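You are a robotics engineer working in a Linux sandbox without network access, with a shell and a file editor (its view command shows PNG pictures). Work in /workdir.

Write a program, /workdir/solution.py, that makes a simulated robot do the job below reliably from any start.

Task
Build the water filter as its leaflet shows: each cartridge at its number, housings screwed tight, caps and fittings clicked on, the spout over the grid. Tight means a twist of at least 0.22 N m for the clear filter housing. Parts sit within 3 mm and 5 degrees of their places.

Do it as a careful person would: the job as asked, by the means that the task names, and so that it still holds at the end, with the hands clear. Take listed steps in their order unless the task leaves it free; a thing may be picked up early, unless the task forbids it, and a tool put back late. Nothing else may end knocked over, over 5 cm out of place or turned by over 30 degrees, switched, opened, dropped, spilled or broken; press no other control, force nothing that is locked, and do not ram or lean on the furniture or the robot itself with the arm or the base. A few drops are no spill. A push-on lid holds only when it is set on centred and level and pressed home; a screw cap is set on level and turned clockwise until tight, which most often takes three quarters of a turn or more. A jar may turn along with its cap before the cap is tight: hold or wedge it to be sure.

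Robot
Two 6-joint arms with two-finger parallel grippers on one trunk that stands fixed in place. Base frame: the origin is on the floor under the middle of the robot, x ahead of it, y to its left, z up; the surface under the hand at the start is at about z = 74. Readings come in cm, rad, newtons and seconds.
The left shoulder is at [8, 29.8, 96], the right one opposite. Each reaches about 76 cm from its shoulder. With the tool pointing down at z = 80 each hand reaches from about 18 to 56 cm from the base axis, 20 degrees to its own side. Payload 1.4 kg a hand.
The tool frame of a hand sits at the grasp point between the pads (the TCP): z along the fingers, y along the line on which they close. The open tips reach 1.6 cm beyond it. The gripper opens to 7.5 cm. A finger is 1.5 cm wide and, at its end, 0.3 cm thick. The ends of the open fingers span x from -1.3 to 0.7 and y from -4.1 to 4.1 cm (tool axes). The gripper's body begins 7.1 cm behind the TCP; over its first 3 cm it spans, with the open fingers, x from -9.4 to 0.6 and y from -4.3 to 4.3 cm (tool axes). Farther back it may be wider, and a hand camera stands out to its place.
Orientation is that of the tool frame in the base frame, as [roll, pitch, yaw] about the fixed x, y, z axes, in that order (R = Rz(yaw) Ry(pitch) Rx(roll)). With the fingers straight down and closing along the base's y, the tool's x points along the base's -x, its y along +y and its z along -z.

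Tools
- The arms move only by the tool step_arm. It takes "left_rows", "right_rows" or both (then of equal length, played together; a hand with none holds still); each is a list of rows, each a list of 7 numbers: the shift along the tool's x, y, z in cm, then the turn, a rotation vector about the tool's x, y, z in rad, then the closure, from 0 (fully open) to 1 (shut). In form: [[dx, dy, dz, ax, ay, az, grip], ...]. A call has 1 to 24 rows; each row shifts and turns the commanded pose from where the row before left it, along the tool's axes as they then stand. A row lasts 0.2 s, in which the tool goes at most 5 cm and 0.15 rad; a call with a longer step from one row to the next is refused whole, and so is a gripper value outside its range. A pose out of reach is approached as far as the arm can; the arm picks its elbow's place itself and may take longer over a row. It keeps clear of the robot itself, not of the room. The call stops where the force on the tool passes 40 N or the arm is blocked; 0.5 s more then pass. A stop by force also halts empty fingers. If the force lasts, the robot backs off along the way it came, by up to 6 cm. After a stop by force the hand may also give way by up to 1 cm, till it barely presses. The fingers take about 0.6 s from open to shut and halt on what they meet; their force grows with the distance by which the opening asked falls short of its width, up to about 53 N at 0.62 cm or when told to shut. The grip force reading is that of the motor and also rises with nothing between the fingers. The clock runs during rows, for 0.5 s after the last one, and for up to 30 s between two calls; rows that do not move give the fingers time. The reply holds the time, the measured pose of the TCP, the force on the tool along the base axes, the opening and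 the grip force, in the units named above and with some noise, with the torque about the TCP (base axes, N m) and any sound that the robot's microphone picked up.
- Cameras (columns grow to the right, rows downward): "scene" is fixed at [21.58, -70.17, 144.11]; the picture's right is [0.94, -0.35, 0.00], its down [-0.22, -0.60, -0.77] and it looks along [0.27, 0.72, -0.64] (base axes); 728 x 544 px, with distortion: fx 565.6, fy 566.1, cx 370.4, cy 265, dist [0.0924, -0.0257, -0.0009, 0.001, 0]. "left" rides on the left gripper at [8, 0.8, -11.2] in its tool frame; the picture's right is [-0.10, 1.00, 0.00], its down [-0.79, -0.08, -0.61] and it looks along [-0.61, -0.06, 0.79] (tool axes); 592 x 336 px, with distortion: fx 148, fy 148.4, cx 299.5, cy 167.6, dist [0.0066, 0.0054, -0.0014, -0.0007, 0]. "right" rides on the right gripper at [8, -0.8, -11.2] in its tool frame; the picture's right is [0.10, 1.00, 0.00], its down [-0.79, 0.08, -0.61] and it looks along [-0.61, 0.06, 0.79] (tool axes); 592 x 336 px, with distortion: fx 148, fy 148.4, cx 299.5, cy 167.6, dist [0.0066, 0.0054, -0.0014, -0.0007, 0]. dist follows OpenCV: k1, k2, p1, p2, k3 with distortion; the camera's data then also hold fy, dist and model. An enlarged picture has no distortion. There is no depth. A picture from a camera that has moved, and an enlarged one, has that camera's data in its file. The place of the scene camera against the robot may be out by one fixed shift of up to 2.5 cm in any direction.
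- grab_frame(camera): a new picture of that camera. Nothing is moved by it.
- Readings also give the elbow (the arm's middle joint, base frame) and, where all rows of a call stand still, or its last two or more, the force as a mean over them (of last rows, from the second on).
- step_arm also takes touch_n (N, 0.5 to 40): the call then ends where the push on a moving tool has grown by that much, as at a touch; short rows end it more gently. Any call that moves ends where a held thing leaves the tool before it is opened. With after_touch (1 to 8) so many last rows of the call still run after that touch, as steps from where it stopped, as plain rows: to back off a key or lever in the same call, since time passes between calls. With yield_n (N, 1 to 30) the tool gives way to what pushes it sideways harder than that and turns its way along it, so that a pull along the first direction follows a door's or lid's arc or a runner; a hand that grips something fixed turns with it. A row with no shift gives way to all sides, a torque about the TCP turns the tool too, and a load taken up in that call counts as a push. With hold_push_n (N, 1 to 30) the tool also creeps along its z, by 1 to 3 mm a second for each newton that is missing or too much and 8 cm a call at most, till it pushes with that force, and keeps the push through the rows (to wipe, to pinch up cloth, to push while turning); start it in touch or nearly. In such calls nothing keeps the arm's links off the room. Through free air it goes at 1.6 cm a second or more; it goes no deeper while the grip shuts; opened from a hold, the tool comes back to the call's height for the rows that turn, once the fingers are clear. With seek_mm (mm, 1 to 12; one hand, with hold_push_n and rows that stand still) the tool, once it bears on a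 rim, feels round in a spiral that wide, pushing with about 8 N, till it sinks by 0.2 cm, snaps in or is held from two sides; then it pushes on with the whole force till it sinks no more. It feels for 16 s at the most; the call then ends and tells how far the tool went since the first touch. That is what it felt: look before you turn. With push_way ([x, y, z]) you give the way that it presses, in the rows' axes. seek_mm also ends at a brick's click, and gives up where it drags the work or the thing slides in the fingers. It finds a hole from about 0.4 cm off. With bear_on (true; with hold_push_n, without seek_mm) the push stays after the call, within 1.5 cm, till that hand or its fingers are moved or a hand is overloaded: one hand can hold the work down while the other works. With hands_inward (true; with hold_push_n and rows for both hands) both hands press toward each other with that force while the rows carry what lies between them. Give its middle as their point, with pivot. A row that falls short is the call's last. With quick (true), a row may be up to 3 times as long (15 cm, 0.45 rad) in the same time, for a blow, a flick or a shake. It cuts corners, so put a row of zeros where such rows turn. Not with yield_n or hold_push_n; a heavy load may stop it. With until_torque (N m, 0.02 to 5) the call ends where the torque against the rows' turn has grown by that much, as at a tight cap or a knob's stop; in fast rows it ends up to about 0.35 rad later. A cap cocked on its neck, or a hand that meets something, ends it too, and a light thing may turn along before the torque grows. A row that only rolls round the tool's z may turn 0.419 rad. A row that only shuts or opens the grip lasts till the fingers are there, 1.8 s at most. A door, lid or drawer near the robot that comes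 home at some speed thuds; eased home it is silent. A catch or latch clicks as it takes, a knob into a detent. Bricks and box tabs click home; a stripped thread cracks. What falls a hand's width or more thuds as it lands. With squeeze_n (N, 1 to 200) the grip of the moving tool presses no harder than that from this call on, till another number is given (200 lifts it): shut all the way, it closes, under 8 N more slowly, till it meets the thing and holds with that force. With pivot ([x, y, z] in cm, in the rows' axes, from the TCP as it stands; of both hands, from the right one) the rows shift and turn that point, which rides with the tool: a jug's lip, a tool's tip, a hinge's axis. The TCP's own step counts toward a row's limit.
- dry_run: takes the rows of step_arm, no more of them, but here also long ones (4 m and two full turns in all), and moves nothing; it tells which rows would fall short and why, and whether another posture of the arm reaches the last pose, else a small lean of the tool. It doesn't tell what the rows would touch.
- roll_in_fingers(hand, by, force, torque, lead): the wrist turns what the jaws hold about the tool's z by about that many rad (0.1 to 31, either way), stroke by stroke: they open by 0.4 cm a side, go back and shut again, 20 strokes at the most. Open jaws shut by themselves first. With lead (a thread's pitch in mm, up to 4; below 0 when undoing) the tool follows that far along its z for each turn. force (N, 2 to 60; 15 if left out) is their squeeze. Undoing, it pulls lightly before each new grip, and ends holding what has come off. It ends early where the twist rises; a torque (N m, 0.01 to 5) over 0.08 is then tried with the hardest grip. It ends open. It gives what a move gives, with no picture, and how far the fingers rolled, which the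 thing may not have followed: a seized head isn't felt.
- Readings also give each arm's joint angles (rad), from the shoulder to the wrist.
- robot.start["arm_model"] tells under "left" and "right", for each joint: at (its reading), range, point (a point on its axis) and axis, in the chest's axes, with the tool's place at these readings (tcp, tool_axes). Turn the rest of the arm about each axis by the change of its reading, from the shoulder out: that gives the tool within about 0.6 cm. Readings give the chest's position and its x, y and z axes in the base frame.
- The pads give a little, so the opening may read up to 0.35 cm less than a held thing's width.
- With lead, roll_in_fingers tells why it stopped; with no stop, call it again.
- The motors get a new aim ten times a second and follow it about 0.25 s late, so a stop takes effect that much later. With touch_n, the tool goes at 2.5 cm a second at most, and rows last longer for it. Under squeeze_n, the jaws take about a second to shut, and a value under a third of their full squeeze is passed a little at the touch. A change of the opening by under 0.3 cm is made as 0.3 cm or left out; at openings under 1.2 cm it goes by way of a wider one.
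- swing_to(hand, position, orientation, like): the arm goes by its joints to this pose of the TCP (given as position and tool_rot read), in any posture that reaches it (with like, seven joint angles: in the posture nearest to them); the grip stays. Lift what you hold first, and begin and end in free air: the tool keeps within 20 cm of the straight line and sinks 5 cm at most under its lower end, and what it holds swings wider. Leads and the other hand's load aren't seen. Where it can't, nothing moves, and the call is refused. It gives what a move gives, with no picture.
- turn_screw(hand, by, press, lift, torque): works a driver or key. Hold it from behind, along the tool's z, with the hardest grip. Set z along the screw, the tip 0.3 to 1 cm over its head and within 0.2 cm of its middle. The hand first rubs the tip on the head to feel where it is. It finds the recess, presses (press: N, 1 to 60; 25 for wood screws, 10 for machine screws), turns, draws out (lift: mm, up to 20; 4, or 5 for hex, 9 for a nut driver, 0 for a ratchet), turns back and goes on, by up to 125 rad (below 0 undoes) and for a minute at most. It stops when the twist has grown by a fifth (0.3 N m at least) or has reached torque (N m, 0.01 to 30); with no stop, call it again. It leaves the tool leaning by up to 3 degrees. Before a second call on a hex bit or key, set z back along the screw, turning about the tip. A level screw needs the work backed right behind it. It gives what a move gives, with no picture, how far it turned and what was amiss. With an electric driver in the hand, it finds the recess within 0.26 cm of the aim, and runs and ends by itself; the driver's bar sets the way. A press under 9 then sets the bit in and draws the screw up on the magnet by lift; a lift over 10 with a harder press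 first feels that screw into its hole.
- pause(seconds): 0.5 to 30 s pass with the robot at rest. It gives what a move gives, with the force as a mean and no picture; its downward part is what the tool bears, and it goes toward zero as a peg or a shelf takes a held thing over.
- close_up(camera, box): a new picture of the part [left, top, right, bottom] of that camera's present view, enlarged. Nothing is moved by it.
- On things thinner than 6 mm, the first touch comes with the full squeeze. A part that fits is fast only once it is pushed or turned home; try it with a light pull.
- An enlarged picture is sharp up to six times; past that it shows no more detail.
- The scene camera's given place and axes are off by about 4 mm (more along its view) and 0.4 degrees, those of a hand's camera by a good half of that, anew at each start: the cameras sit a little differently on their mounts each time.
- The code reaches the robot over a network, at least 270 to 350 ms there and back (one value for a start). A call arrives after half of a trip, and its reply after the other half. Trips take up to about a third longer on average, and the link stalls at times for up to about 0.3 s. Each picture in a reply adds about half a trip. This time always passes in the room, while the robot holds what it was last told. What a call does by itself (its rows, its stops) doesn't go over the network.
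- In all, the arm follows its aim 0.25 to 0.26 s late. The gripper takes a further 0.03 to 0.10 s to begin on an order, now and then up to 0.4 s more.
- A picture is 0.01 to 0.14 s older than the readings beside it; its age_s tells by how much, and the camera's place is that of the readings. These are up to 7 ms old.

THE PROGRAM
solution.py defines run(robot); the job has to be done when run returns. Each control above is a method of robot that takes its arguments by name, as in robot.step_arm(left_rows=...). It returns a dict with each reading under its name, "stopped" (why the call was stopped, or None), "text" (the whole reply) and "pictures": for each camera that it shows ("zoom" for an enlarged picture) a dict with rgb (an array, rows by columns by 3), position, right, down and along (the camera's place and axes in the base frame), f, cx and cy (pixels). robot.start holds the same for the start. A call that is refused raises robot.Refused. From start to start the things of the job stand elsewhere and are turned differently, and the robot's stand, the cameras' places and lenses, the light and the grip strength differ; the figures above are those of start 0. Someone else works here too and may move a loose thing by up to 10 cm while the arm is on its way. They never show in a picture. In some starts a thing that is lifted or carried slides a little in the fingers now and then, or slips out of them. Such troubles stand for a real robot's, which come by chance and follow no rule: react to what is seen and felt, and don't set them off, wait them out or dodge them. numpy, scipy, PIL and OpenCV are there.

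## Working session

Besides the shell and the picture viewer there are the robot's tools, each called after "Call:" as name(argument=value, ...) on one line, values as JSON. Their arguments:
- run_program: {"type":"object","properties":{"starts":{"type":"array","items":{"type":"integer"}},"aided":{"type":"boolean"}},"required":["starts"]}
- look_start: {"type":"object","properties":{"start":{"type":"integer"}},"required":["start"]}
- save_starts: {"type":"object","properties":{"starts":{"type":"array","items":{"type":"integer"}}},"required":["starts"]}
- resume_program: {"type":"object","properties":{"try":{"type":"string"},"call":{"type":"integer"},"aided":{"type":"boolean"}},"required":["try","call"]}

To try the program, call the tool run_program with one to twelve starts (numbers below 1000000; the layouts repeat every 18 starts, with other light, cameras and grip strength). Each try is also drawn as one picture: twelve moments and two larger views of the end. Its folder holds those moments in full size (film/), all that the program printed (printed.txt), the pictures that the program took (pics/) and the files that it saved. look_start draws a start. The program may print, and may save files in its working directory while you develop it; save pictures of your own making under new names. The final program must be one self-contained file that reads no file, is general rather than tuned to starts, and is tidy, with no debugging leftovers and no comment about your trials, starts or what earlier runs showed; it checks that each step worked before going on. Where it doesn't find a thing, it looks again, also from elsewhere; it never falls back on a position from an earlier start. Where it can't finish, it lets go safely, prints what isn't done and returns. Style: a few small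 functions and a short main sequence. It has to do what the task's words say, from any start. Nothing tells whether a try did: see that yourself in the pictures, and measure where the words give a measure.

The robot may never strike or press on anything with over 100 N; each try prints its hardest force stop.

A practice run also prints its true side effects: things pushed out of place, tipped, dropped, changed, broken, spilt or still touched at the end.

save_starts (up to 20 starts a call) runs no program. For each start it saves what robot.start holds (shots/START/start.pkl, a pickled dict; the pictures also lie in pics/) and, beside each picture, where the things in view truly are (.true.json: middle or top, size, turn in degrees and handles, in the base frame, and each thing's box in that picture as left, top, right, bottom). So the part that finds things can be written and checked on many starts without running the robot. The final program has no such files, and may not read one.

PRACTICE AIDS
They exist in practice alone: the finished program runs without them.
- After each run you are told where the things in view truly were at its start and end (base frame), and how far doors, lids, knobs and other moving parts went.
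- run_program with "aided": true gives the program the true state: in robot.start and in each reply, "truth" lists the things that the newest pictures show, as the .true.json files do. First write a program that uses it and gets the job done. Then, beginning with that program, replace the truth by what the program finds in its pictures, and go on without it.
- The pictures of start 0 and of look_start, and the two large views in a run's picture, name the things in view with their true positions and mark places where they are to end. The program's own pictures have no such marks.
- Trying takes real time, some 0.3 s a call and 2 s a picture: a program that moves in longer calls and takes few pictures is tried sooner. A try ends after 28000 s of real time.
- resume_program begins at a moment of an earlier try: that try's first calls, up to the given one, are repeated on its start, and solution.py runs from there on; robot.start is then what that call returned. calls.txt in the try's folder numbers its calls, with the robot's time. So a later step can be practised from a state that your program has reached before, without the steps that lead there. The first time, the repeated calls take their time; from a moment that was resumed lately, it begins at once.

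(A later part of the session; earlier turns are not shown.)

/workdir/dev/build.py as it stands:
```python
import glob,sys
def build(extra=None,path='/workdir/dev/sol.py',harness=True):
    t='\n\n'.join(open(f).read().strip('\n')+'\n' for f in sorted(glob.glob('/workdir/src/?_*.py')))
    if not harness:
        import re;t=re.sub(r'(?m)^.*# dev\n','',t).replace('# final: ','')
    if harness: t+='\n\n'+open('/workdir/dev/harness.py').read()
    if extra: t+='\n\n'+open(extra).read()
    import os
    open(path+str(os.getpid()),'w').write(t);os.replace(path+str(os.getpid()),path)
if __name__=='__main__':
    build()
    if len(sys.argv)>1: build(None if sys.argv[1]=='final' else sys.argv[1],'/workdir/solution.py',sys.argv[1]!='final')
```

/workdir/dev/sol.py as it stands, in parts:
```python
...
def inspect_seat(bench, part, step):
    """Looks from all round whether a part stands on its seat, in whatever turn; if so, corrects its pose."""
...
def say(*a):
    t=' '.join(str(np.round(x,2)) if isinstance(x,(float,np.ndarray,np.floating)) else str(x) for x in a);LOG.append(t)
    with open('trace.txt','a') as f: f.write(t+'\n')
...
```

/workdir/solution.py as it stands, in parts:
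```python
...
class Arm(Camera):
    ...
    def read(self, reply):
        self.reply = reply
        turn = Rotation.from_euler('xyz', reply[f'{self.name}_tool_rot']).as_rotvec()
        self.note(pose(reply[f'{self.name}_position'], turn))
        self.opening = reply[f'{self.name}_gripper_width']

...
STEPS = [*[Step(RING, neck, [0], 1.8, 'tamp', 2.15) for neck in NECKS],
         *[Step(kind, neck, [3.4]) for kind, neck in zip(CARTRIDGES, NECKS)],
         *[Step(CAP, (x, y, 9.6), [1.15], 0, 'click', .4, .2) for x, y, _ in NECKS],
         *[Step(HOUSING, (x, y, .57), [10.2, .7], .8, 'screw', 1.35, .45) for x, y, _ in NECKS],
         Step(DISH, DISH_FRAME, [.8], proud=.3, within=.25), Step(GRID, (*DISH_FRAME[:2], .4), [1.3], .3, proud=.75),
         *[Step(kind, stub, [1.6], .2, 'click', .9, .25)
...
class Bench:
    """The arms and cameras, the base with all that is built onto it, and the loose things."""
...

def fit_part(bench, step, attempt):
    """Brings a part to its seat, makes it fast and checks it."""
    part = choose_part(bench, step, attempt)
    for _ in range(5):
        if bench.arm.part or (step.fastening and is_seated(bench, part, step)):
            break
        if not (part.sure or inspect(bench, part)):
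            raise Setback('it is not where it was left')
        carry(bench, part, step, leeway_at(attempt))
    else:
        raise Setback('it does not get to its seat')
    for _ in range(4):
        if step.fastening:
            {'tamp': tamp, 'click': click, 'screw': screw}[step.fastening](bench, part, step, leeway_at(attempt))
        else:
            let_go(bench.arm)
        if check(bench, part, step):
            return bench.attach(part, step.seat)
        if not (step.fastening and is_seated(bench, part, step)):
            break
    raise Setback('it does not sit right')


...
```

```bash
cd /workdir; cat src/d_vision.py src/f_finding.py src/c_parts.py
```

```text
# ---------------------------------------------------------------- fitting shapes to pictures

EDGE_ERROR = 3  # pixels; large, since neighbouring points of an edge err alike


def raw_tints(rgb):
    """Per pixel: log of red and of blue over green, and log brightness."""
    level = np.log(cv2.GaussianBlur(rgb.astype(np.float32), (0, 0), .7) + 6)
    return np.dstack([level[..., 0] - level[..., 1], level[..., 2] - level[..., 1], level.mean(2)])


def table_tint(tints, guess=None):
    """The tint of the green table: the commonest one near the guess, or else near the greenest."""
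    tints = tints[tints[..., 2] > 4.3]
    if guess is None:
        likely = tints[norm(tints[:, :2] - (-.16, -.1), axis=1) < .25]
        guess = np.median(likely[np.argsort(likely[:, :2].sum(1))[:len(likely) // 5]], axis=0)
    for width in (.06, .04, .03):
        near = norm(tints[:, :2] - guess[:2], axis=1) < width
        guess = np.median(tints[near], axis=0) if near.sum() > 2000 else guess
    return guess


class View:
    """A picture without distortion, the pose of its camera and the bodies that may be in the way."""

    def __init__(self, picture, camera, blockers=(), table=None):
        self.rgb, self.camera, self.blockers, self.table = picture['rgb'], camera, list(blockers), table
        self.focal, self.centre = picture['f'], np.array([picture['cx'], picture['cy']])
        self.size = np.array(self.rgb.shape[1::-1])

    @cached_property
    def smooth(self):
        return cv2.GaussianBlur(np.sqrt(self.rgb + np.float32(15)), (0, 0), .8)

    @cached_property
    def tints(self):
        """The tints, with the table at (0, 0, 0)."""
        tints = raw_tints(self.rgb)
        return tints - table_tint(tints, self.table)

    def colouring(self, kind, known):
        """Two planes: how much each pixel has the kind's colour, and 0 where known bodies hide or resemble it."""
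        free = np.zeros(self.rgb.shape[:2], np.uint8)
        free[1:-1, 1:-1] = 1
        for body in [*self.blockers, *known]:
            for solid in body.shape.solids:
                counts = body in self.blockers or np.ptp(solid.points[:, 2]) > 5 or kind.resembles(solid.colour)
                if counts and (apply(inv(self.camera) @ body.frame, solid.points)[:, 2] > .5).all():
                    cv2.fillConvexPoly(free, cv2.convexHull(self.pixels(body.frame, solid.points).astype(np.int32)), 0)
        free = cv2.erode(free, np.ones((3, 3))).astype(np.float32)
        return np.dstack([kind.likeness(self.tints) * free, free])

    def pixels(self, frames, points):
        seen = apply(inv(self.camera) @ frames, points)
        return seen[..., :2] / np.maximum(seen[..., 2:], .1) * self.focal + self.centre

    def extent(self, shape, frame):
        """How large the shape shows, as far as it is in the picture."""
        at = self.pixels(frame, shape.skin)
        return at.std(0).mean() * ((at > 3) & (at < self.size - 4)).all(1).mean() ** 3

    def among(self, bodies):
        """The same view, with more bodies in the way."""
        view = copy(self)
        view.smooth, view.blockers = self.smooth, [*self.blockers, *bodies]
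        return view

    def outline(self, shape, frame):
        """The edge points of the shape that the picture should show, and their normals in the picture."""
        eye = self.camera[:3, 3]
        points, ways = shape.outline(apply(inv(frame), [eye])[0], frame[2, :3])
        at = self.pixels(frame, points)
        shown = ((at > 3) & (at < self.size - 4)).all(1)
        for body, margin in [(Body(shape, frame), -.03), *((body, .07) for body in self.blockers)]:
            shown[shown] = ~body.hides(apply(frame, points[shown]), eye, margin)
        ways = unit(self.pixels(frame, points + .01 * ways) - at)
        return points[shown], (ways[:, ::-1] * (1, -1))[shown]

    def grain(self, blur):
        """At each pixel, how strongly edges nearby run one way, as a vector of twice their normal's angle."""
        image = cv2.GaussianBlur(self.smooth, (0, 0), 1)
        gx, gy = (cv2.Sobel(image, -1, *order, scale=1 / 8) for order in ((1, 0), (0, 1)))
        xx, yy, xy = (gx * gx).sum(2), (gy * gy).sum(2), (gx * gy).sum(2)
        return cv2.GaussianBlur(np.dstack([xx - yy, 2 * xy]) / (xx + yy + .06)[..., None], (0, 0), blur)

    def edges_near(self, at, normals, reach):
        """For each pixel the offset along its normal to the likeliest edge within reach, and a weight."""
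        steps = np.arange(-reach - 1, reach + 2)
        lines = at[:, None] + normals[:, None] * steps[:, None]
        profile = sum(sample(self.smooth, lines + (normals[:, ::-1] * (side, -side))[:, None]) for side in (-2, 0, 2))
        slope = norm(profile[:, 2:] - profile[:, :-2], axis=2) / 3
        left, mid, right = slope[:, :-2], slope[:, 1:-1], slope[:, 2:]
        peaks = mid * ((mid >= left) & (mid > right))
        best = np.arange(len(at)), (np.sqrt(peaks) * np.exp(-(steps[2:-2] / reach) ** 2)).argmax(1)
        shift = (left - right)[best] / np.minimum(2 * (left - 2 * mid + right)[best], -1e-6)
        return steps[2:-2][best[1]] + np.clip(shift, -1, 1), np.clip(peaks[best] / .4 - .5, 0, 1)


def sample(image, at):
    at = at.astype(np.float32)
    return cv2.remap(image, at[..., 0], at[..., 1], cv2.INTER_LINEAR, borderMode=cv2.BORDER_REPLICATE)


class Fit:
    """A pose refined on the edges in pictures. support: the share of the outline found; certainty: its information."""

    def __init__(self, views, shape, frame, guess, spread, reaches=(7, 5, 4, 3)):
        self.frame, self.support, self.found = frame, 0, 0
        self.certainty = prior = inv(spread @ spread.T)
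        for reach in reaches:
            sights = [(view, *view.outline(shape, self.frame)) for view in views]
            sights = [self.match(*sight, reach) for sight in sights if len(sight[1]) >= 12]
            if not sights:
                return
            weights = np.concatenate([sight[-1] for sight in sights])
            for _ in range(4):
                misses, slopes = map(np.concatenate, zip(*(self.misses(*sight[:-1]) for sight in sights)))
                weighted = slopes.T * weights / (EDGE_ERROR * (1 + (3 * misses / reach) ** 2)) ** 2
                self.certainty = weighted @ slopes + prior
                pull = weighted @ misses - prior @ log(inv(guess) @ self.frame)
                self.frame = self.frame @ exp(np.linalg.solve(self.certainty, pull))
        self.found = (weights * np.exp(-(misses / 1.5) ** 2)).sum()
        self.support = self.found / len(misses)

    @property
    def worth(self):
        return self.found * self.support

    def match(self, view, points, normals, reach):
        at = view.pixels(self.frame, points)
        offsets, weights = view.edges_near(at, normals, reach)
        return view, points, normals, at + normals * offsets[:, None], weights

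    def misses(self, view, points, normals, edges):
        """How far each point is from its edge, and how it moves toward it with a twist of the frame."""
        relative = inv(view.camera) @ self.frame
        seen = apply(relative, points)
        pull = np.c_[normals, -(normals * seen[:, :2]).sum(1) / seen[:, 2]] * view.focal / seen[:, 2:]
        pull = pull @ relative[:3, :3]
        return ((edges - view.pixels(self.frame, points)) * normals).sum(1), np.c_[pull, np.cross(points, pull)]


def locate(views, shape, guess, spread):
    """The best fit of the shape near the guess; spread holds the twists by which the guess may be out."""
    fits = [Fit(views, shape, guess, guess, spread)]
    frames, marks = guess @ exp(RANDOM.normal(size=(1500, spread.shape[1])) @ spread.T), []
    for view in views:
        points, normals = view.outline(shape, guess)
        if len(points) >= 12:
            some = RANDOM.permutation(len(points))[:150]
            nx, ny = normals[some].T
            blur = view.pixels(frames, points[some]).std(0).mean()
            marks.append((view, points[some], np.c_[nx * nx - ny * ny, 2 * nx * ny], blur))
    if marks:
        for coarseness, keep, size in ((1 / 7, 10, .4), (0, 6, .15)):
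            grains = [view.grain(max(2, blur * coarseness)) for view, _, _, blur in marks]

            def score(trials):
                return sum((sample(grain, view.pixels(trials, points)) * doubled).sum((1, 2))
                           for grain, (view, points, doubled, _) in zip(grains, marks))

            frames, _ = climb(score, frames[np.argsort(-score(frames))[:keep]], spread * size, rounds=4)
        fits += [Fit(views, shape, frame, guess, spread) for frame in frames[:3]]
    return max(fits, key=lambda fit: fit.worth)
# ---------------------------------------------------------------- finding things

CONVINCING = .23  # the merit of a fit that needs no second search


def resting(kind, frame, shift, turn):
    """The twists by which a thing that rests on something may be off this pose."""
    upright = inv(frame) @ pose(apply(frame, [kind.middle])[0])
    return doubt(upright, (shift, shift, .1 + 4 * kind.wobble), (kind.wobble, kind.wobble, turn))


def guesses(kind, colourings, base, low, high):
    """Poses in which the kind's colour, as all views see it, fills its shape and fades round it."""
    cell = max(.25, (np.prod(high - low) / 3e5) ** (1 / 3))
    grid = np.stack(np.meshgrid(*(np.arange(a, b, cell) for a, b in zip(low, high)), indexing='ij'), -1)
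    total = sum(sample(colouring, view.pixels(np.eye(4), grid.reshape(len(grid), -1, 3)))
                for view, colouring in colourings.items())
    volume = (total[..., 0] / (total[..., 1] + .5)).reshape(grid.shape[:3])

    def score(frames):
        inside, around = (ndimage.map_coordinates(volume, (apply(frames, points) - low).T / cell, order=1)
                          for points in kind.probes)
        return inside.mean(0) - 2 * (around ** 2.5).mean(0)

    stride = max(1, int(kind.radius / 6 / cell))
    heat = ndimage.uniform_filter(volume.max(2), int(1.5 * kind.radius / cell))[::stride, ::stride]
    places = grid[::stride, ::stride, 0].reshape(-1, 3)[np.argsort(-heat, None)[:1200]]
    places[:, 2] = TABLE + BASE_HEIGHT * over_base(base, places)
    found = []
    for rest in kind.rests:
        turns = [0] if len(kind.twins) > 2 and abs(rest[2, 2]) > .9 else circle(24)
        frames = (pose(places)[:, None] @ spin('z', turns) @ rest).reshape(-1, 4, 4)
        frames = distinct(kind, frames[np.argsort(-score(frames))[:300]], kind.radius / 3, 14)
        found += zip(*climb(score, frames, np.array([resting(kind, f, cell * stride, .1) for f in frames]), 4, 30))
    return distinct(kind, [frame for frame, _ in sorted(found, key=lambda pair: -pair[1])], .5, 30)


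def distinct(kind, frames, gap, count):
    """The first of these poses that are at least gap apart."""
    frames, chosen = np.array(frames), []
    while len(frames) and len(chosen) < count:
        chosen.append(frames[0])
        frames = frames[kind.apart(frames[0], frames) > gap]
    return np.array(chosen)


def overlap(kind, frame, colourings):
    """How much more of its colour there is within the thing's silhouette at this pose than round it, up to 1."""
    body, within, around = Body(kind, frame), np.array([0., 5.]), np.array([0., 5.])
    points = apply(frame, np.random.default_rng(0).uniform(kind.low - 1.2, kind.high + 1.2, (500, 3)))
    for view in best_views(kind, frame, colourings):
        eye = view.camera[:3, 3]
        inside, near = (body.hides(2 * points - eye, eye, margin) for margin in (0, 1))
        values = sample(colourings[view], view.pixels(np.eye(4), points[None]))[0]
        within += inside @ values + (0, .1 * inside.sum())
        around += (near & ~inside) @ values
    within, around = within[0] / within[1], around[0] / around[1]
    return max(within - around, 0) / (within + .25)


def best_views(kind, frame, views):
    return sorted(views, key=lambda view: -view.extent(kind, frame))[:4]


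def find(kind, views, known, middle, reach):
    """The best fit of a thing of this kind within reach of a point of the table, apart from the known bodies.

    The first of those is the base.
    """
    height = min(apply(kind.rests, kind.points)[..., 2].max() + BASE_HEIGHT, 13)
    colourings = {view: view.colouring(kind, known) for view in views}

    def fitted(frame):
        chosen = [view.among(known) for view in best_views(kind, frame, views)]
        spread = resting(kind, frame, .3 + kind.radius / 25, .1)
        each = [locate(some, kind, frame, spread) for some in ([chosen] if len(views) > 2 else zip(chosen))]
        fit = max(each, key=lambda fit: fit.worth)
        fit.support, fit.overlap = np.mean([fit.support for fit in each]), overlap(kind, fit.frame, colourings)
        free = gaps(apply(fit.frame, kind.skin)[:, None], 0, known, TABLE - 1) > 0
        fit.merit = fit.support * fit.overlap * free.mean()
        return fit

    fits = []
    while len(fits) < 10 and not any(fit.merit > CONVINCING for fit in fits):
        frames = guesses(kind, colourings, known[0].frame, np.r_[middle - reach, TABLE - 1],
                         np.r_[middle + reach, TABLE + height + 1.5])
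        frames = sorted(frames, key=lambda frame: -overlap(kind, frame, colourings))
        upright = [frame for frame in frames if frame[2, 2] > .9]
        fits += map(fitted, distinct(kind, frames[:4] + upright[:1] + frames[4:], .8, 5))
        best = max(fits, key=lambda fit: fit.merit).frame
        pivot = pose(Body(kind, best).middle)
        fits.append(fitted(pivot @ spin('z', PI) @ inv(pivot) @ best))
    return max(fits, key=lambda fit: fit.merit)


def find_all(kinds, views, base, ghosts):
    """A pose for each of these things; doubtful ones are looked for again once the others are known."""
    bodies, merits = {}, {}
    for index, kind in [*enumerate(kinds)] * 2:
        if merits.get(index, 0) < CONVINCING:
            bodies.pop(index, None)
            known = [base, *bodies.values(), *(ghost for ghost in ghosts if ghost.shape is kind)]
            fit = find(kind, views, known, base.frame[:2, 3] + (1, 3), np.array((27, 47)))
            bodies[index], merits[index] = Body(kind, fit.frame), fit.merit
            say('  stock', kind.name, bodies[index].middle.round(), 'up', fit.frame[2, 2], fit.support, fit.overlap)  # dev
    return [bodies[index].frame for index in range(len(kinds))]
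# ---------------------------------------------------------------- the things of the job

COLOURS = {  # tints and how much they vary
    'red': [(1.05, -.08, -.5), (.25, .13, .5)], 'orange': [(.7, -.38, -.3), (.15, .12, .4)],
    'blue': [(-.33, .53, -.35), (.2, .16, .5)], 'wood': [(.43, -.19, -.28), (.09, .07, .3)],
    'white': [(.155, .045, .25), (.06, .055, .33)], 'steel': [(.145, .08, .15), (.07, .06, .6)],
    'grey': [(.12, .115, -.35), (.06, .055, .3)], 'black': [(.13, .09, -1.1), (.1, .08, .45)]}
BASE_HEIGHT = 3.3
NECKS = [(4.2, 8.8, 0), (4.2, 0, 0), (4.2, -8.8, 0)]
SPOUT_STUB, KNOB_STUB, ELBOW_STUB = (-4.4, 10.2, 0), (-4.4, -5.2, 0), (-4.4, -10.4, 0)
NECK_HEIGHT = 1.52
DISH_FRAME = (-4.4, 3, 0)
FINGER_SECTIONS = np.array([(1.45, -.52, .25), (.25, -1.35, .49), (-1.35, -2.87, .83), (-3.15, -4.94, 1.56),
                            (-5.2, -8.97, 2.42), (-6.6, -9.1, 2.3)])  # height, back edge and thickness
FINGERTIP = pose((.05, 0, 1.5))  # the middle of the edge in which the shut fingers end


def base_shape():
    corner = lathe((.5, -2.8), (.6, -2.7), (.6, -.45), (.54, -.23), (.38, -.06), (.15, 0), sides=12)
    solids = [Solid('white', np.vstack([corner + (.2 + x, y, 0) for x in (-7.9, 7.9) for y in (-12.4, 12.4)])),
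              Solid('white', block(6.24, 9.24, 0, .4, DISH_FRAME), block(5.74, 8.74, 0, .4, DISH_FRAME))]
    for at in NECKS:
        solids += [Solid('grey', *(lathe((radius, 0), (radius, NECK_HEIGHT), at=at) for radius in (2.38, 2.03))),
                   Solid('grey', lathe((.59, 0), (.59, 2.76), (.4, 3), at=at, sides=24))]
    for at in (SPOUT_STUB, KNOB_STUB, ELBOW_STUB):
        solids.append(Solid('grey', lathe((.58, 0), (.58, 1.16), (.44, 1.41), at=at, sides=24)))
    return Shape(*solids)


def over_base(base, points):
    return (abs(apply(inv(base), points)[..., :2]) < (8.6, 13)).all(-1)


def finger_solids(side, opening=0.):
    cuts = [[(x, side * (opening / 2 + y), z) for x in (back, .63) for y in (0, thick)]
            for z, back, thick in FINGER_SECTIONS]
    return [Solid('black', np.vstack(pair), along=UP) for pair in zip(cuts, cuts[1:])]


BASE = base_shape()
FINGERS = {side: Shape(*finger_solids(side)) for side in (-1, 1)}
OPEN_JAWS = Shape(*finger_solids(-1, 7.5)[:4], *finger_solids(1, 7.5)[:4])
PALM = Shape(Solid('black', block(9.6, 9.4, -9.4, -6.6, (-4.1, 0, 0))))
TRUNK = Body(Shape(Solid('black', block(20, 88, 70, 85.7, (6.5, 0, 0))),
                   *(Solid('black', block(length, 11, bottom, 103, (length / 2 - 1.2, y, 0)))
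                     for length, bottom in ((10, 85), (13.7, 93.5)) for y in (-30, 30))), pose())
LIMBS = {1: Shape(Solid('white', block(9, 9, -5, 31))), 2: Shape(Solid('white', block(34, 9, -4, 10, (12, 0, 0)))),
         3: Shape(Solid('black', block(14, 8, -4, 8, (4, 0, 0)))),
         6: Shape(Solid('black', block(7, 7, -17, -9, (-4.4, 0, 0))),
                  Solid('black', block(12, 4, -14.5, -10.5, (5, 0, 0))))}


class Kind(Shape):
    """A kind of loose thing; its frame is at the middle of its foot, with z up as it is built in.

    rests: how it may lie on the table; wobble: how far it may lean from that; fold: the turns about z that leave it
    the same; under: the colours of what lies on it.
    """
    see_through = 'clear'

    def __init__(self, name, solids, rests=(pose(),), wobble=.01, fold=24, under=()):
        super().__init__(*solids)
        self.name, self.colours, self.rests, self.wobble = name, [solids[0].colour, *under], np.array(rests), wobble
        self.twins = spin('z', circle(fold))

    @cached_property
    def probes(self):
        """Points in the solids of the thing's own colour, and points a little outside its shape."""
        points = RANDOM.uniform(self.low - 1.3, self.high + 1.3, (9000, 3))
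        inside = np.any([solid.holds(points, .02) for solid in self.solids if solid.colour in self.colours], 0)
        return scatter(points[inside], 60, 0), scatter(points[abs(self.distance(points) - 1) < .3], 60, 0)

    def likeness(self, tints):
        return np.max([np.exp(-(((tints - middle) / spread) ** 2).sum(-1) / 2)
                       for middle, spread in np.float32([COLOURS[colour] for colour in self.colours])], 0)

    def resembles(self, colour):
        return colour in COLOURS and self.likeness(COLOURS[colour][0]) > .1

    def apart(self, one, others):
        """How far poses of the thing are from one pose."""
        marks = [(0, 0, 0), (0, 0, self.high[2] + self.high[0]), (0, self.low[1] * (len(self.twins) < 3), 0)]
        return norm(apply(one @ self.twins[:2], marks) - apply(others, marks)[..., None, :, :], axis=-1).max(-1).min(-1)


def lying(height, middle, roll=0., slope=0.):
    """The pose of a thing on its side, with this point of its axis at this height."""
    return pose((0, 0, height)) @ spin('y', PI / 2 + slope) @ pose((0, 0, -middle), (0, 0, roll))


def cartridge(colour):
    return Kind(f'{colour} cartridge', [Solid(colour, lathe((1.9, 0), (1.9, 9.38), (1.7, 9.6))),
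                                        Solid('grey', lathe((.67, 9.6), (.67, 10.08), (.55, 10.3), sides=24))],
                [pose(), lying(1.9, 4.7)])


RING = Kind('ring', [Solid('red', lathe((2.95, .1), (2.95, .39)), lathe((2.44, .1), (2.44, .39))),
                     Solid('red', lathe((2.95, .39), (2.85, .5)), lathe((2.44, .39), (2.54, .5)))],
            [pose((0, 0, z)) for z in (0, 1.8)], .12)
CARTRIDGES = [cartridge(colour) for colour in ('white', 'black', 'orange')]
CAP = Kind('cap', [Solid('blue', lathe((1.5, 0), (1.5, 1.17), (1.3, 1.38)))], [pose(), lying(1.5, .69)])
KNOB = Kind('knob', [Solid('black', lathe((1.5, 0), (1.5, 2.05), (1.2, 2.4)))], [pose(), lying(1.5, 1.2)])
HOUSING = Kind('housing', [Solid('blue', lathe((2.88, 0), (2.88, 1.73)), lathe((2.47, 0), (2.47, 1.73))),
                           Solid('blue', lathe((2.88, 9.05), (2.88, 10.6)), lathe((2.6, 9.05), (2.6, 10.6))),
                           Solid('clear', lathe((2.8, .1), (2.8, 11), (2.04, 11.6)))], [pose(), lying(2.88, 5.8)])
DISH = Kind('dish', [Solid('grey', block(5.55, 8.5, 0, 1.58), block(5.11, 8.06, .24, 1.58))], fold=2)
GRID = Kind('grid', [*[Solid('steel', block(.26, 7.7, 0, 2.3, (x, 0, 0))) for x in (-2.22, 2.22)],
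                     *[Solid('steel', block(4.7, .7, 2.15, 2.3, (0, 1.167 * y, 0))) for y in range(-3, 4)]], fold=2)
ELBOW = Kind('elbow', [Solid('grey', lathe((1.1, 0), (1.1, 2.66), (.79, 3.05)), lathe((.62, 0), (.62, 1.4))),
                       Solid('grey', apply(pose((0, 0, 2.12), (PI / 2, 0, 0)),
                                           lathe((.67, .8), (.67, 2.04), (.57, 2.34), sides=24)))],
             [pose(), lying(1.1, 1.5, .23), lying(1.1, 1.5, PI - .23)], .04, 1)
SPOUT = Kind('spout', [Solid('steel', lathe((1.69, 0), (1.69, 2.77), (.8, 3.55), sides=48), lathe((.6, 0), (.6, 1.4))),
                       Solid('steel', lathe((.48, 3.55), (.48, 9), sides=24), along=UP),
                       *bent_tube('steel', pose((0, -3.53, 9), (0, PI / 2, 0)), 3.53, .48,
                                  np.linspace(PI / 2, 3 * PI / 2, 9))],
             [*[lying(z, 2.77, roll, slope) for z, slope in ((1.68, .13), (2.2, 0)) for roll in (0, PI)],
              pose(1.2 * UP)], .12, 1)
RING_RACK = Kind('ring rack', [Solid('wood', block(7.7, 23.8, 0, 1)), Solid('wood', block(2, 23.8, 1, 1.77))],
                 fold=2, under=['red'])
SPOUT_RACK = Kind('spout rack', [Solid('wood', block(6, 11.6, 0, 1.2)),
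                                 Solid('wood', lathe((.55, 1.2), (.55, 2.6), at=(0, 2.1, 0), sides=12))], fold=1)
LEAFLET = Kind('leaflet', [Solid('white', apply(spin('y', .41), block(.3, 43, 0, 30)))], fold=1)
LEAFLET.probes = [apply(spin('y', .41), points) for points in (
    [(0, y, z) for y in np.linspace(-21, 21, 15) for z in (.5, 3, 6, 10)],
    [(0, y, z) for y in (-23, 23) for z in range(1, 11)] + [(-1.5, y, -.6) for y in range(-20, 21, 2)])]
```

```bash
cd /workdir; rm -rf runs/027_* runs/030_* runs/037_* runs/038_* runs/039_* runs/026_* ; df -h /workdir | tail -1; cat dev/harness.py; cat dev/sum.sh; cat src/e_arm.py
```

```text
/dev/vda        252G   19G   63G  23% /
import pickle,time,sys,resource
np.set_printoptions(precision=3,suppress=True,linewidth=200)
class Logged:
    def __init__(s,robot,first=0): s._r=robot;s.start=pickle.load(open('/workdir/shots/0/start.pkl','rb')) if RESUME else robot.start;s.Refused=robot.Refused;s.n=first;s.log=[];s.t=robot.start.get('time_s',0)
    def __getattr__(s,name):
        f=getattr(s._r,name)
        def call(**k):
            s.n+=1;w=time.time();r=f(**k);WALL[name]=WALL.get(name,0)+time.time()-w;s.t=r.get('time_s',s.t)
            s.last=r;note_call(s.n,name,k,r);s.truth=r.get('truth') or getattr(s,'__dict__').get('truth')
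            return r
        return call
def note_call(n,name,k,r):
    if name=='close_up': return
    h='left' if 'left_rows' in k else 'right';rows=k.get(h+'_rows',[])
    s=[l for l in r['text'].split('\n') if not l.startswith(('left_','right_','chest','time_s','left joints','right joints'))]
    with open('calls.log','a') as f: f.write(f"{n} {r.get('time_s')} {name} {h} rows {len(rows)} {({a:b for a,b in k.items() if 'rows' not in a and a!='push_way'})} p {r.get(h+'_position')} F {r.get(h+'_ft_force')} w {r.get(h+'_gripper_width')} {r.get('stopped')} | {' '.join(s)}\n")
def _named():
    return {id(v):k for k,v in globals().items() if k.isupper() and type(v).__name__ in('Shape','Kind') and k!='_'}|{id(v):f'CARTRIDGES[{i}]' for i,v in enumerate(CARTRIDGES)}
def save(path,obj):
    names=_named()
    class P(pickle.Pickler):
        def persistent_id(s,o):
            if isinstance(o,Logged): return 'robot'
            if isinstance(o,type) and o.__name__ in globals() and globals()[o.__name__] is o: return o.__name__
            return names.get(id(o))
    with open(path,'wb') as f: P(f).dump(obj)
def load(path,robot=None):
    class U(pickle.Unpickler):
        def persistent_load(s,k): return robot if k=='robot' else eval(k)
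    with open(path,'rb') as f: return U(f).load()
WALL={};T0=time.time();KEEP=False;RESUME=None;STOP=99;TRIES=4;LIMIT=110;SHOTS=[];LOG=[]
def say(*a):
    t=' '.join(str(np.round(x,2)) if isinstance(x,(float,np.ndarray,np.floating)) else str(x) for x in a);LOG.append(t)
    with open('trace.txt','a') as f: f.write(t+'\n')
def shot(view,items,label=''):
    im=view.rgb.copy()
    for shape,frame in items:
        P,n=view.outline(shape,frame)
        for u in view.pixels(frame,P): cv2.circle(im,tuple(int(a) for a in np.round(u*16)),14,(255,0,255),-1,cv2.LINE_AA,4)
    cv2.putText(im,f'{len(SHOTS)} {label}',(4,18),0,.6,(255,255,0),2);cv2.imwrite(f'shot{len(SHOTS):03d}.jpg',im[...,::-1]);SHOTS.append(label)
def trace(tag,*a):
    if a and isinstance(a[0],Fit):
        fit,views,shape,guess=a;m=apply(guess,[shape.middle])[0];d=apply(fit.frame,[shape.middle])[0]-m
        say(f'  {tag} #{len(SHOTS)} {getattr(shape,"name","")} sup {fit.support:.2f} n {fit.found:.0f}',*([f'ov {fit.overlap:.2f}'] if hasattr(fit,'overlap') else []),'d',np.round(d*10,1),'mm tilt',np.degrees(np.arccos(np.clip(fit.frame[:3,2]@guess[:3,2],-1,1))).round(1))
        if KEEP:
            vs=[]
            for v in views:
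                w=View.__new__(View);w.__dict__={k:x for k,x in v.__dict__.items() if k not in('smooth','tints')};vs.append(w)
            save(f'fit{len(SHOTS):03d}.pkl',(tag,vs,shape,guess,fit.frame))
        for v in views: shot(v,[(shape,fit.frame)],tag)
    else: say(' ',tag,*a)
def state(arm,goal=None):
    r=arm.reply;n=arm.name;s=[l for l in r['text'].split('\n') if not l.startswith(('left_','right_','chest','time_s','left joints','right joints','right_','left_'))]
    T=arm.tool@(arm.load.frame if arm.load else np.eye(4));d=[] if goal is None else ['off',np.round((T-goal)[:3,3]*10,1),np.degrees(T[:2,2]).round(1)]
    say('   c',arm.robot.n,'t',r['time_s'],*d,'F',r[n+'_ft_force'],'Tz',r[n+'_ft_torque'][2],'w',arm.opening,r[n+'_finger_force'],'|',*s)
def truth_of(robot,part):
    T=[x for x in robot.__dict__.get('truth') or [] if all(w in x['name'] for w in part.shape.name.split())]
    if not T: return None
    x=min(T,key=lambda x:norm(x['centre']-part.middle));return x['centre'],x['tilt'],x['yaw']
def checkpoint(bench,step,attempt,work):
    if work is make_room and not attempt: return
    say('==',STEPS.index(step),step.kind.name,attempt,'c',bench.arm.robot.n,'t',bench.arm.robot.t)
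    bench.base.shape.__dict__.pop('grid',None) if bench.base.shape is not BASE else 0
    say('   wall',round((time.time()-T0)/60,1),'cpu',round(time.process_time()/60,1),{k:round(v/60,1) for k,v in WALL.items()},'MB',resource.getrusage(0).ru_maxrss//1024)
    save(f'state{bench.arm.robot.n}.pkl',(bench,bench.arm.robot.n,STEPS.index(step)))
    if STEPS.index(step)>=STOP or attempt>=TRIES or time.time()-T0>LIMIT*60: raise SystemExit
def resumed(bench,left):
    if not RESUME: return False
    robot=bench.arm.robot;old,robot.n,i=load('/workdir/runs/'+RESUME,robot);bench.__dict__.update(old.__dict__);del left[:i];return True
def note_move(arm,before,goal,trail,count,options,stopped):
    with open('moves.txt','a') as f: f.write(' '.join(map(str,[arm.robot.n,arm.side,count,int('touch_n' in options),int('hold_push_n' in options),int(bool(stopped)),*np.r_[before,goal,arm.joints,trail,arm.aim-arm.angles].round(5)]))+'\n')
for d in "$@"; do echo; echo "## $d"; grep -E "^==|SETBACK|plan|tamp|push|down|misfit|turned stopped|press at| swivel" /workdir/runs/$d/trace.txt | sed 's/ cartridge//' | awk '/^==/{printf "\n%s %s %s c%s:",$2,$3,$4,$6;next} /SETBACK/{sub(/!! SETBACK/,"");printf " <<%s>>",$0;next} /plan/{printf " P(%s %s%s)",substr($2,1,1),$3,($5=="station"?" st":"");next} /tamp/{printf " T";next} /skipped/{printf " skip";next} /press at/{sub(/ *press at/,"");printf " press%s",$0;next} /push/{printf " p%d",$4;next} /down/{printf " d";next} /swivel/{printf " s%d",$2;next} /turned/{printf " t%s",$8;next} /misfit/{sub(/ *misfit/,"");gsub(/ +/," ");printf "%s",$0}'; done; echo
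# ---------------------------------------------------------------- an arm and its camera

FULL_OPENING = 7.5
FRICTION = np.array([.001, .003, .003, .009, .009, .009])  # how far each joint trails its command
STIFFNESS = np.array([300, 450, 290, 25, 13, 9])  # N m per rad
SCENE_VIEW = [0, 0, 728, 544]
TABLE_VIEW = [152, 0, 448, 168]  # the part of a hand's picture that the gripper leaves free
WIDER_VIEW = [130, 0, 470, 193]


def camera_pose(picture):
    axes = Rotation.from_matrix(np.array([picture[key] for key in ('right', 'down', 'along')]).T)
    return pose(picture['position'], axes.as_rotvec())


class Camera:
    """lens holds the data of the camera's whole picture, and camera its pose."""

    def __init__(self, robot, name):
        self.robot, self.name, self.lens = robot, name, robot.start['pictures'][name]
        self.table = table_tint(raw_tints(self.lens['rgb']))

    def hand(self):
        return []

    def view(self, picture, blockers):
        return View(picture, self.camera, [*self.hand(), *blockers], self.table)

    def close_up(self, box):
        return self.robot.close_up(camera=self.name, box=[int(edge) for edge in box])['pictures']['zoom']

    def picture(self, box, blockers=()):
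        return self.view(self.close_up(box), blockers)

    def zoom(self, points, margin, blockers=()):
        """A picture enlarged on these points."""
        wide = View(self.lens, self.camera)
        seen = apply(inv(self.camera), points)
        at = wide.pixels(np.eye(4), points)[seen[:, 2] > 3]
        if not ((at > 0) & (at < wide.size)).all(1).any():
            raise Setback('out of sight')
        pad = margin * wide.focal / max(np.median(seen[:, 2]), 5)
        low, high = np.maximum(at.min(0) - pad, 0), np.minimum(at.max(0) + pad, wide.size)
        half = wide.size * np.clip(((high - low) / wide.size).max(), 1 / 6, 1) / 2
        middle = np.clip((low + high) / 2, half, wide.size - half)
        return self.picture([*(middle - half), *(middle + half)], blockers)


class SceneCamera(Camera):
    """The fixed camera."""

    def __init__(self, robot):
        super().__init__(robot, 'scene')
        self.camera = camera_pose(self.lens)


class Arm(Camera):
    """An arm, commanded in true poses: its readings are corrected by what the calibration finds."""

    def __init__(self, robot, name):
        super().__init__(robot, name)
        self.side, self.offsets, self.shift = 1 if name == 'left' else -1, np.zeros(6), np.zeros(3)
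        self.read(robot.start)
        self.aim, self.trail, self.closure = self.angles, np.zeros(6), 0.
        self.mount = self.stated_mount = inv(forward(self.side, self.angles)) @ camera_pose(self.lens)
        self.parked = self.aside(.9)
        self.goal, self.mishaps = self.tool, []  # the last pose asked for, and those at which something went wrong
        self.snapped = False  # whether a snap has been heard since a part was last fetched
        self.part = self.load = self.width = self.origin = None  # what it holds, how, and where it took it

    def read(self, reply):
        self.reply = reply
        turn = Rotation.from_euler('xyz', reply[f'{self.name}_tool_rot']).as_rotvec()
        self.note(pose(reply[f'{self.name}_position'], turn))
        self.opening = reply[f'{self.name}_gripper_width']

    def note(self, tool):
        self.angles = inverse(self.side, tool)
        self.bent = self.angles + sag(self.side, self.angles)

    @property
    def joints(self):
        return self.bent + self.offsets

    @property
    def tool(self):
        return self.place(self.joints)

    def place(self, joints):
        return pose(self.shift) @ forward(self.side, joints)

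    def solve(self, tools):
        return inverse(self.side, pose(-self.shift) @ tools)

    def room(self, joints):
        """How far the joints are from the ends of their ranges."""
        return np.minimum(joints - self.offsets - LOW, HIGH - joints + self.offsets).min(-1)

    def over(self, azimuth, radius, height, lean=0., roll=0.):
        """A tool pose given from the shoulder; azimuth and roll count outward, the fingers lean away."""
        swung = pose((6, 30 * self.side, height)) @ spin('z', azimuth * self.side) @ pose((radius, 0, 0))
        return swung @ spin('y', PI - lean) @ spin('z', roll * self.side)

    def overlook(self, x, y):
        """A tool pose high above all things, in which the camera has this point of the table in its free view."""
        ahead, outward = x - 6, y * self.side - 30
        far = np.hypot(ahead, outward)
        lean = np.clip((far - 25) / 90, .05, .5)
        radius = np.clip(far + 8.6 + 11 * lean - 37 * np.tan(lean + .27), 20, 52)
        return self.over(np.arctan2(outward, ahead), radius, 102, lean)

    def aside(self, azimuth):
        """A tool pose out of the other arm's way, in sight of the base."""
        return self.over(azimuth, 22, 102, .15, azimuth + .4)

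    def step(self, rows, **options):
        """Plays the rows; gives why they were stopped, or None."""
        rows = [[*map(float, row), self.closure] for row in rows]
        self.read(self.robot.step_arm(**{f'{self.name}_rows': rows}, **options))
        self.snapped |= 'snap' in self.reply['text']
        return self.reply['stopped']

    def play(self, aims, **options):
        """Commands these joint angles one after another, from the first, which is the present command."""
        tools = forward(self.side, aims)
        stopped = self.step(log(inv(tools[:-1]) @ tools[1:]), **options)
        self.aim, self.trail = (self.angles, np.zeros(6)) if stopped else (aims[-1], self.trail)
        return stopped

    def follow(self, path, speed=1., **options):
        """Moves through these joint angles, easing in and out and making up for the joints' friction."""
        path, self.goal = np.vstack([self.joints, path]), self.place(path[-1])
        fine = np.vstack([path[:1]] + [np.linspace(a, b, 9)[1:] for a, b in zip(path, path[1:])])
        tools = forward(self.side, fine)
        steps = log(inv(tools[:-1]) @ tools[1:])
        way = np.r_[0, np.maximum(norm(steps[:, :3], axis=1) / 4.2, norm(steps[:, 3:], axis=1) / .115).cumsum()]
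        count = int(1.45 * way[-1] / speed) + 2
        if count > 24:
            half = np.searchsorted(way, way[-1] / 2).clip(1, len(way) - 2)
            return self.follow(fine[1:half + 1], speed, **options) or self.follow(fine[half + 1:], speed, **options)
        times = np.linspace(0, 1, count + 1)
        eased = way[-1] * (times / 4 + 3 / 8 * (1 - np.cos(PI * times)))
        goals = np.array([np.interp(eased, way, joint) for joint in fine.T]).T
        goals -= np.outer(times, sag(self.side, fine[-1]) - sag(self.side, fine[0]))
        aims, trail = [np.clip(self.aim, self.angles - FRICTION - .01, self.angles + FRICTION + .01)], self.trail
        for change in np.diff(goals, axis=0):
            before, trail = trail, np.clip(trail + 5 * change, -FRICTION, FRICTION)
            aims.append(aims[-1] + change + trail - before)
        self.trail = trail
        before = self.joints; stopped = self.play(aims, **options); note_move(self, before, fine[-1], trail, count, options, stopped); return stopped  # dev
        return self.play(aims, **options)

    def line(self, tool, speed=.5, **options):
        """Moves the tool straight to a pose."""
        motion = log(inv(self.tool) @ tool)
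        path = self.solve(self.tool @ exp(np.outer(np.linspace(0, 1, 6)[1:], motion)))
        if self.room(path).min() < -.06:
            raise Setback('out of reach')
        return self.follow(path, speed, **options)

    def reach(self, tool, **options):
        """Moves the tool straight to a pose, and again while the soft joints leave it short."""
        for _ in range(3):
            stopped = self.line(tool, **options)
            if self.miss(tool) < .22:
                break
        return stopped

    def settle(self, tool):
        """Moves gently toward a pose, and then takes out the strain from whatever it has met."""
        lead, trail = self.aim - self.angles, self.trail
        if not self.line(tool, .3, touch_n=10):
            self.play([self.aim, self.angles + lead])
            self.trail = trail

    def miss(self, tool):
        """How far the tool is from a pose, in cm, counting a turn as the way that it makes at 8 cm."""
        motion = log(inv(self.tool) @ tool)
        return max(norm(motion[:3]), 8 * norm(motion[3:]))

    def update_part(self):
        """Moves the held part's pose along with the tool."""
        if self.part:
            self.part.frame = self.tool @ self.load

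    def update_load(self):
        """Takes from the held part's pose how it sits in the fingers."""
        if self.part:
            self.load = inv(self.tool) @ self.part.frame

    def centre(self, goal):
        """Brings the load's foot over a point, by the two joints with the least friction."""
        joints = np.eye(6)[[0, 2]]
        for attempt in range(8):
            here = (self.tool @ self.load)[:3, 3]
            if norm((goal - here)[:2]) < .05 + attempt / 100:
                break
            slopes = ((self.place(self.joints + 1e-3 * joints) @ self.load)[:, :3, 3] - here).T / 1e-3
            aims = self.aim, self.aim + np.linalg.solve(slopes[:2], (goal - here)[:2]) * (.9, .6) @ joints
            self.play(aims)

    def bearing(self, force):
        """The options that keep the tool pressed down with this force."""
        return dict(hold_push_n=force, push_way=(-forward(self.side, self.angles)[2, :3]).tolist())

    def push(self, point, force):
        """Pushes straight down with a point on the tool until a snap, and eases off; gives the force that was felt.

        Each joint is commanded beyond its angle by what its share of the force takes, so that no force goes sideways.
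        """
        heights = (self.place(self.joints + 1e-3 * np.eye(7, 6, -1)) @ point)[:, 2, 3]
        per_newton = 10 * (heights[0] - heights[1:]) / STIFFNESS
        aim, felt = self.aim + self.solve(raised(self.tool, -.2)) - self.joints, 0
        for _ in range(5):
            aim = aim + .7 * (force + 1 - felt) * per_newton
            stopped = self.play(np.linspace(self.aim, aim, 6))
            felt = self.reply[f'{self.name}_ft_force'][2]
            say('   push', self.reply[f'{self.name}_ft_force'], (self.tool @ point)[:3, 3], stopped)  # dev
            if stopped or felt > force - 2 or 'snap' in self.reply['text']:
                break
        if not stopped:
            self.play(np.linspace(aim, aim - 1.2 * felt * per_newton, 6))
        return felt

    def twist(self, frame, angle):
        """Grips hard, strains clockwise about a frame's upright axis and eases off; gives the torque that was felt."""
        self.grip(0, 50)
        start = self.aim
        turned = self.solve(frame @ spin('z', -angle) @ inv(frame) @ self.tool)
        self.play(np.linspace(start, start + turned - self.joints, 4))
        self.step(np.zeros((2, 6)))
        force, torque = (self.reply[f'{self.name}_ft_{what}'] for what in ('force', 'torque'))
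        felt = torque[2] + np.cross((self.tool - frame)[:3, 3] / 100, force)[2]
        self.play(np.linspace(self.aim, start, 3))
        return felt

    def grip(self, opening, squeeze=200):
        self.closure = float(np.clip(1 - opening / FULL_OPENING, 0, 1))
        self.step(np.zeros((1, 6)), squeeze_n=squeeze)

    @property
    def camera(self):
        return self.tool @ self.mount

    def hand(self):
        """The bodies of the gripper as its camera sees them."""
        fingers = [Body(FINGERS[side], self.tool @ pose((0, side * self.opening / 2, 0))) for side in (-1, 1)]
        return fingers + [Body(PALM, self.tool)]

    def limbs(self, joints):
        frames = pose(self.shift) @ np.array(links(self.side, joints))
        return [Body(shape, frames[link]) for link, shape in LIMBS.items()] + [Body(PALM, frames[-1])]

    def close_up(self, box):
        picture = super().close_up(box)
        self.note(camera_pose(picture) @ inv(self.stated_mount))
        return picture

    def find_fingers(self):
        """Corrects the camera's place on the gripper by where it sees the open fingers."""
        view = self.picture([180, 110, 420, 246])
        view.blockers = self.hand()[2:]
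        fit = locate([view], OPEN_JAWS, self.tool, doubt(self.mount, .25, .005))
        return inv(fit.frame) @ self.camera if fit.support > .4 else None
```

```bash
cd /workdir/dev; cat > xq.py <<'EOF'
KEEP=True;TRIES=5;LIMIT=160
_choose=choose_part;_attach=Bench.attach;PROBED=set()
def probe(bench,part,step,tag):
    old=part.frame,part.sure
    say('PROBE',tag,step.kind.name)
    try: say('PROBE result',tag,step.kind.name,inspect_seat(bench,part,step))
    except Setback as e: say('PROBE setback',e)
    part.frame,part.sure=old
def choose_part(bench,step,attempt):
    i=STEPS.index(step)
    if attempt==0 and i in (7,10,14,15,16) and sys._getframe(1).f_code.co_name=='fit_part':
        probe(bench,next(p for p in bench.loose if p.shape is step.kind),step,'empty')
    return _choose(bench,step,attempt)
def attach(bench,part,seat):
    step=next(s for s in STEPS if s.seat is seat)
    if STEPS.index(step) in (7,10,14,15,16): probe(bench,part,step,'full')
    _attach(bench,part,seat)
Bench.attach=attach
EOF
python build.py xq.py; python -c "import ast;ast.parse(open('/workdir/solution.py').read())"; nproc; free -g | head -2
```

```text
2
               total        used        free      shared  buff/cache   available
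Mem:               3           0           3           0           0           3
```

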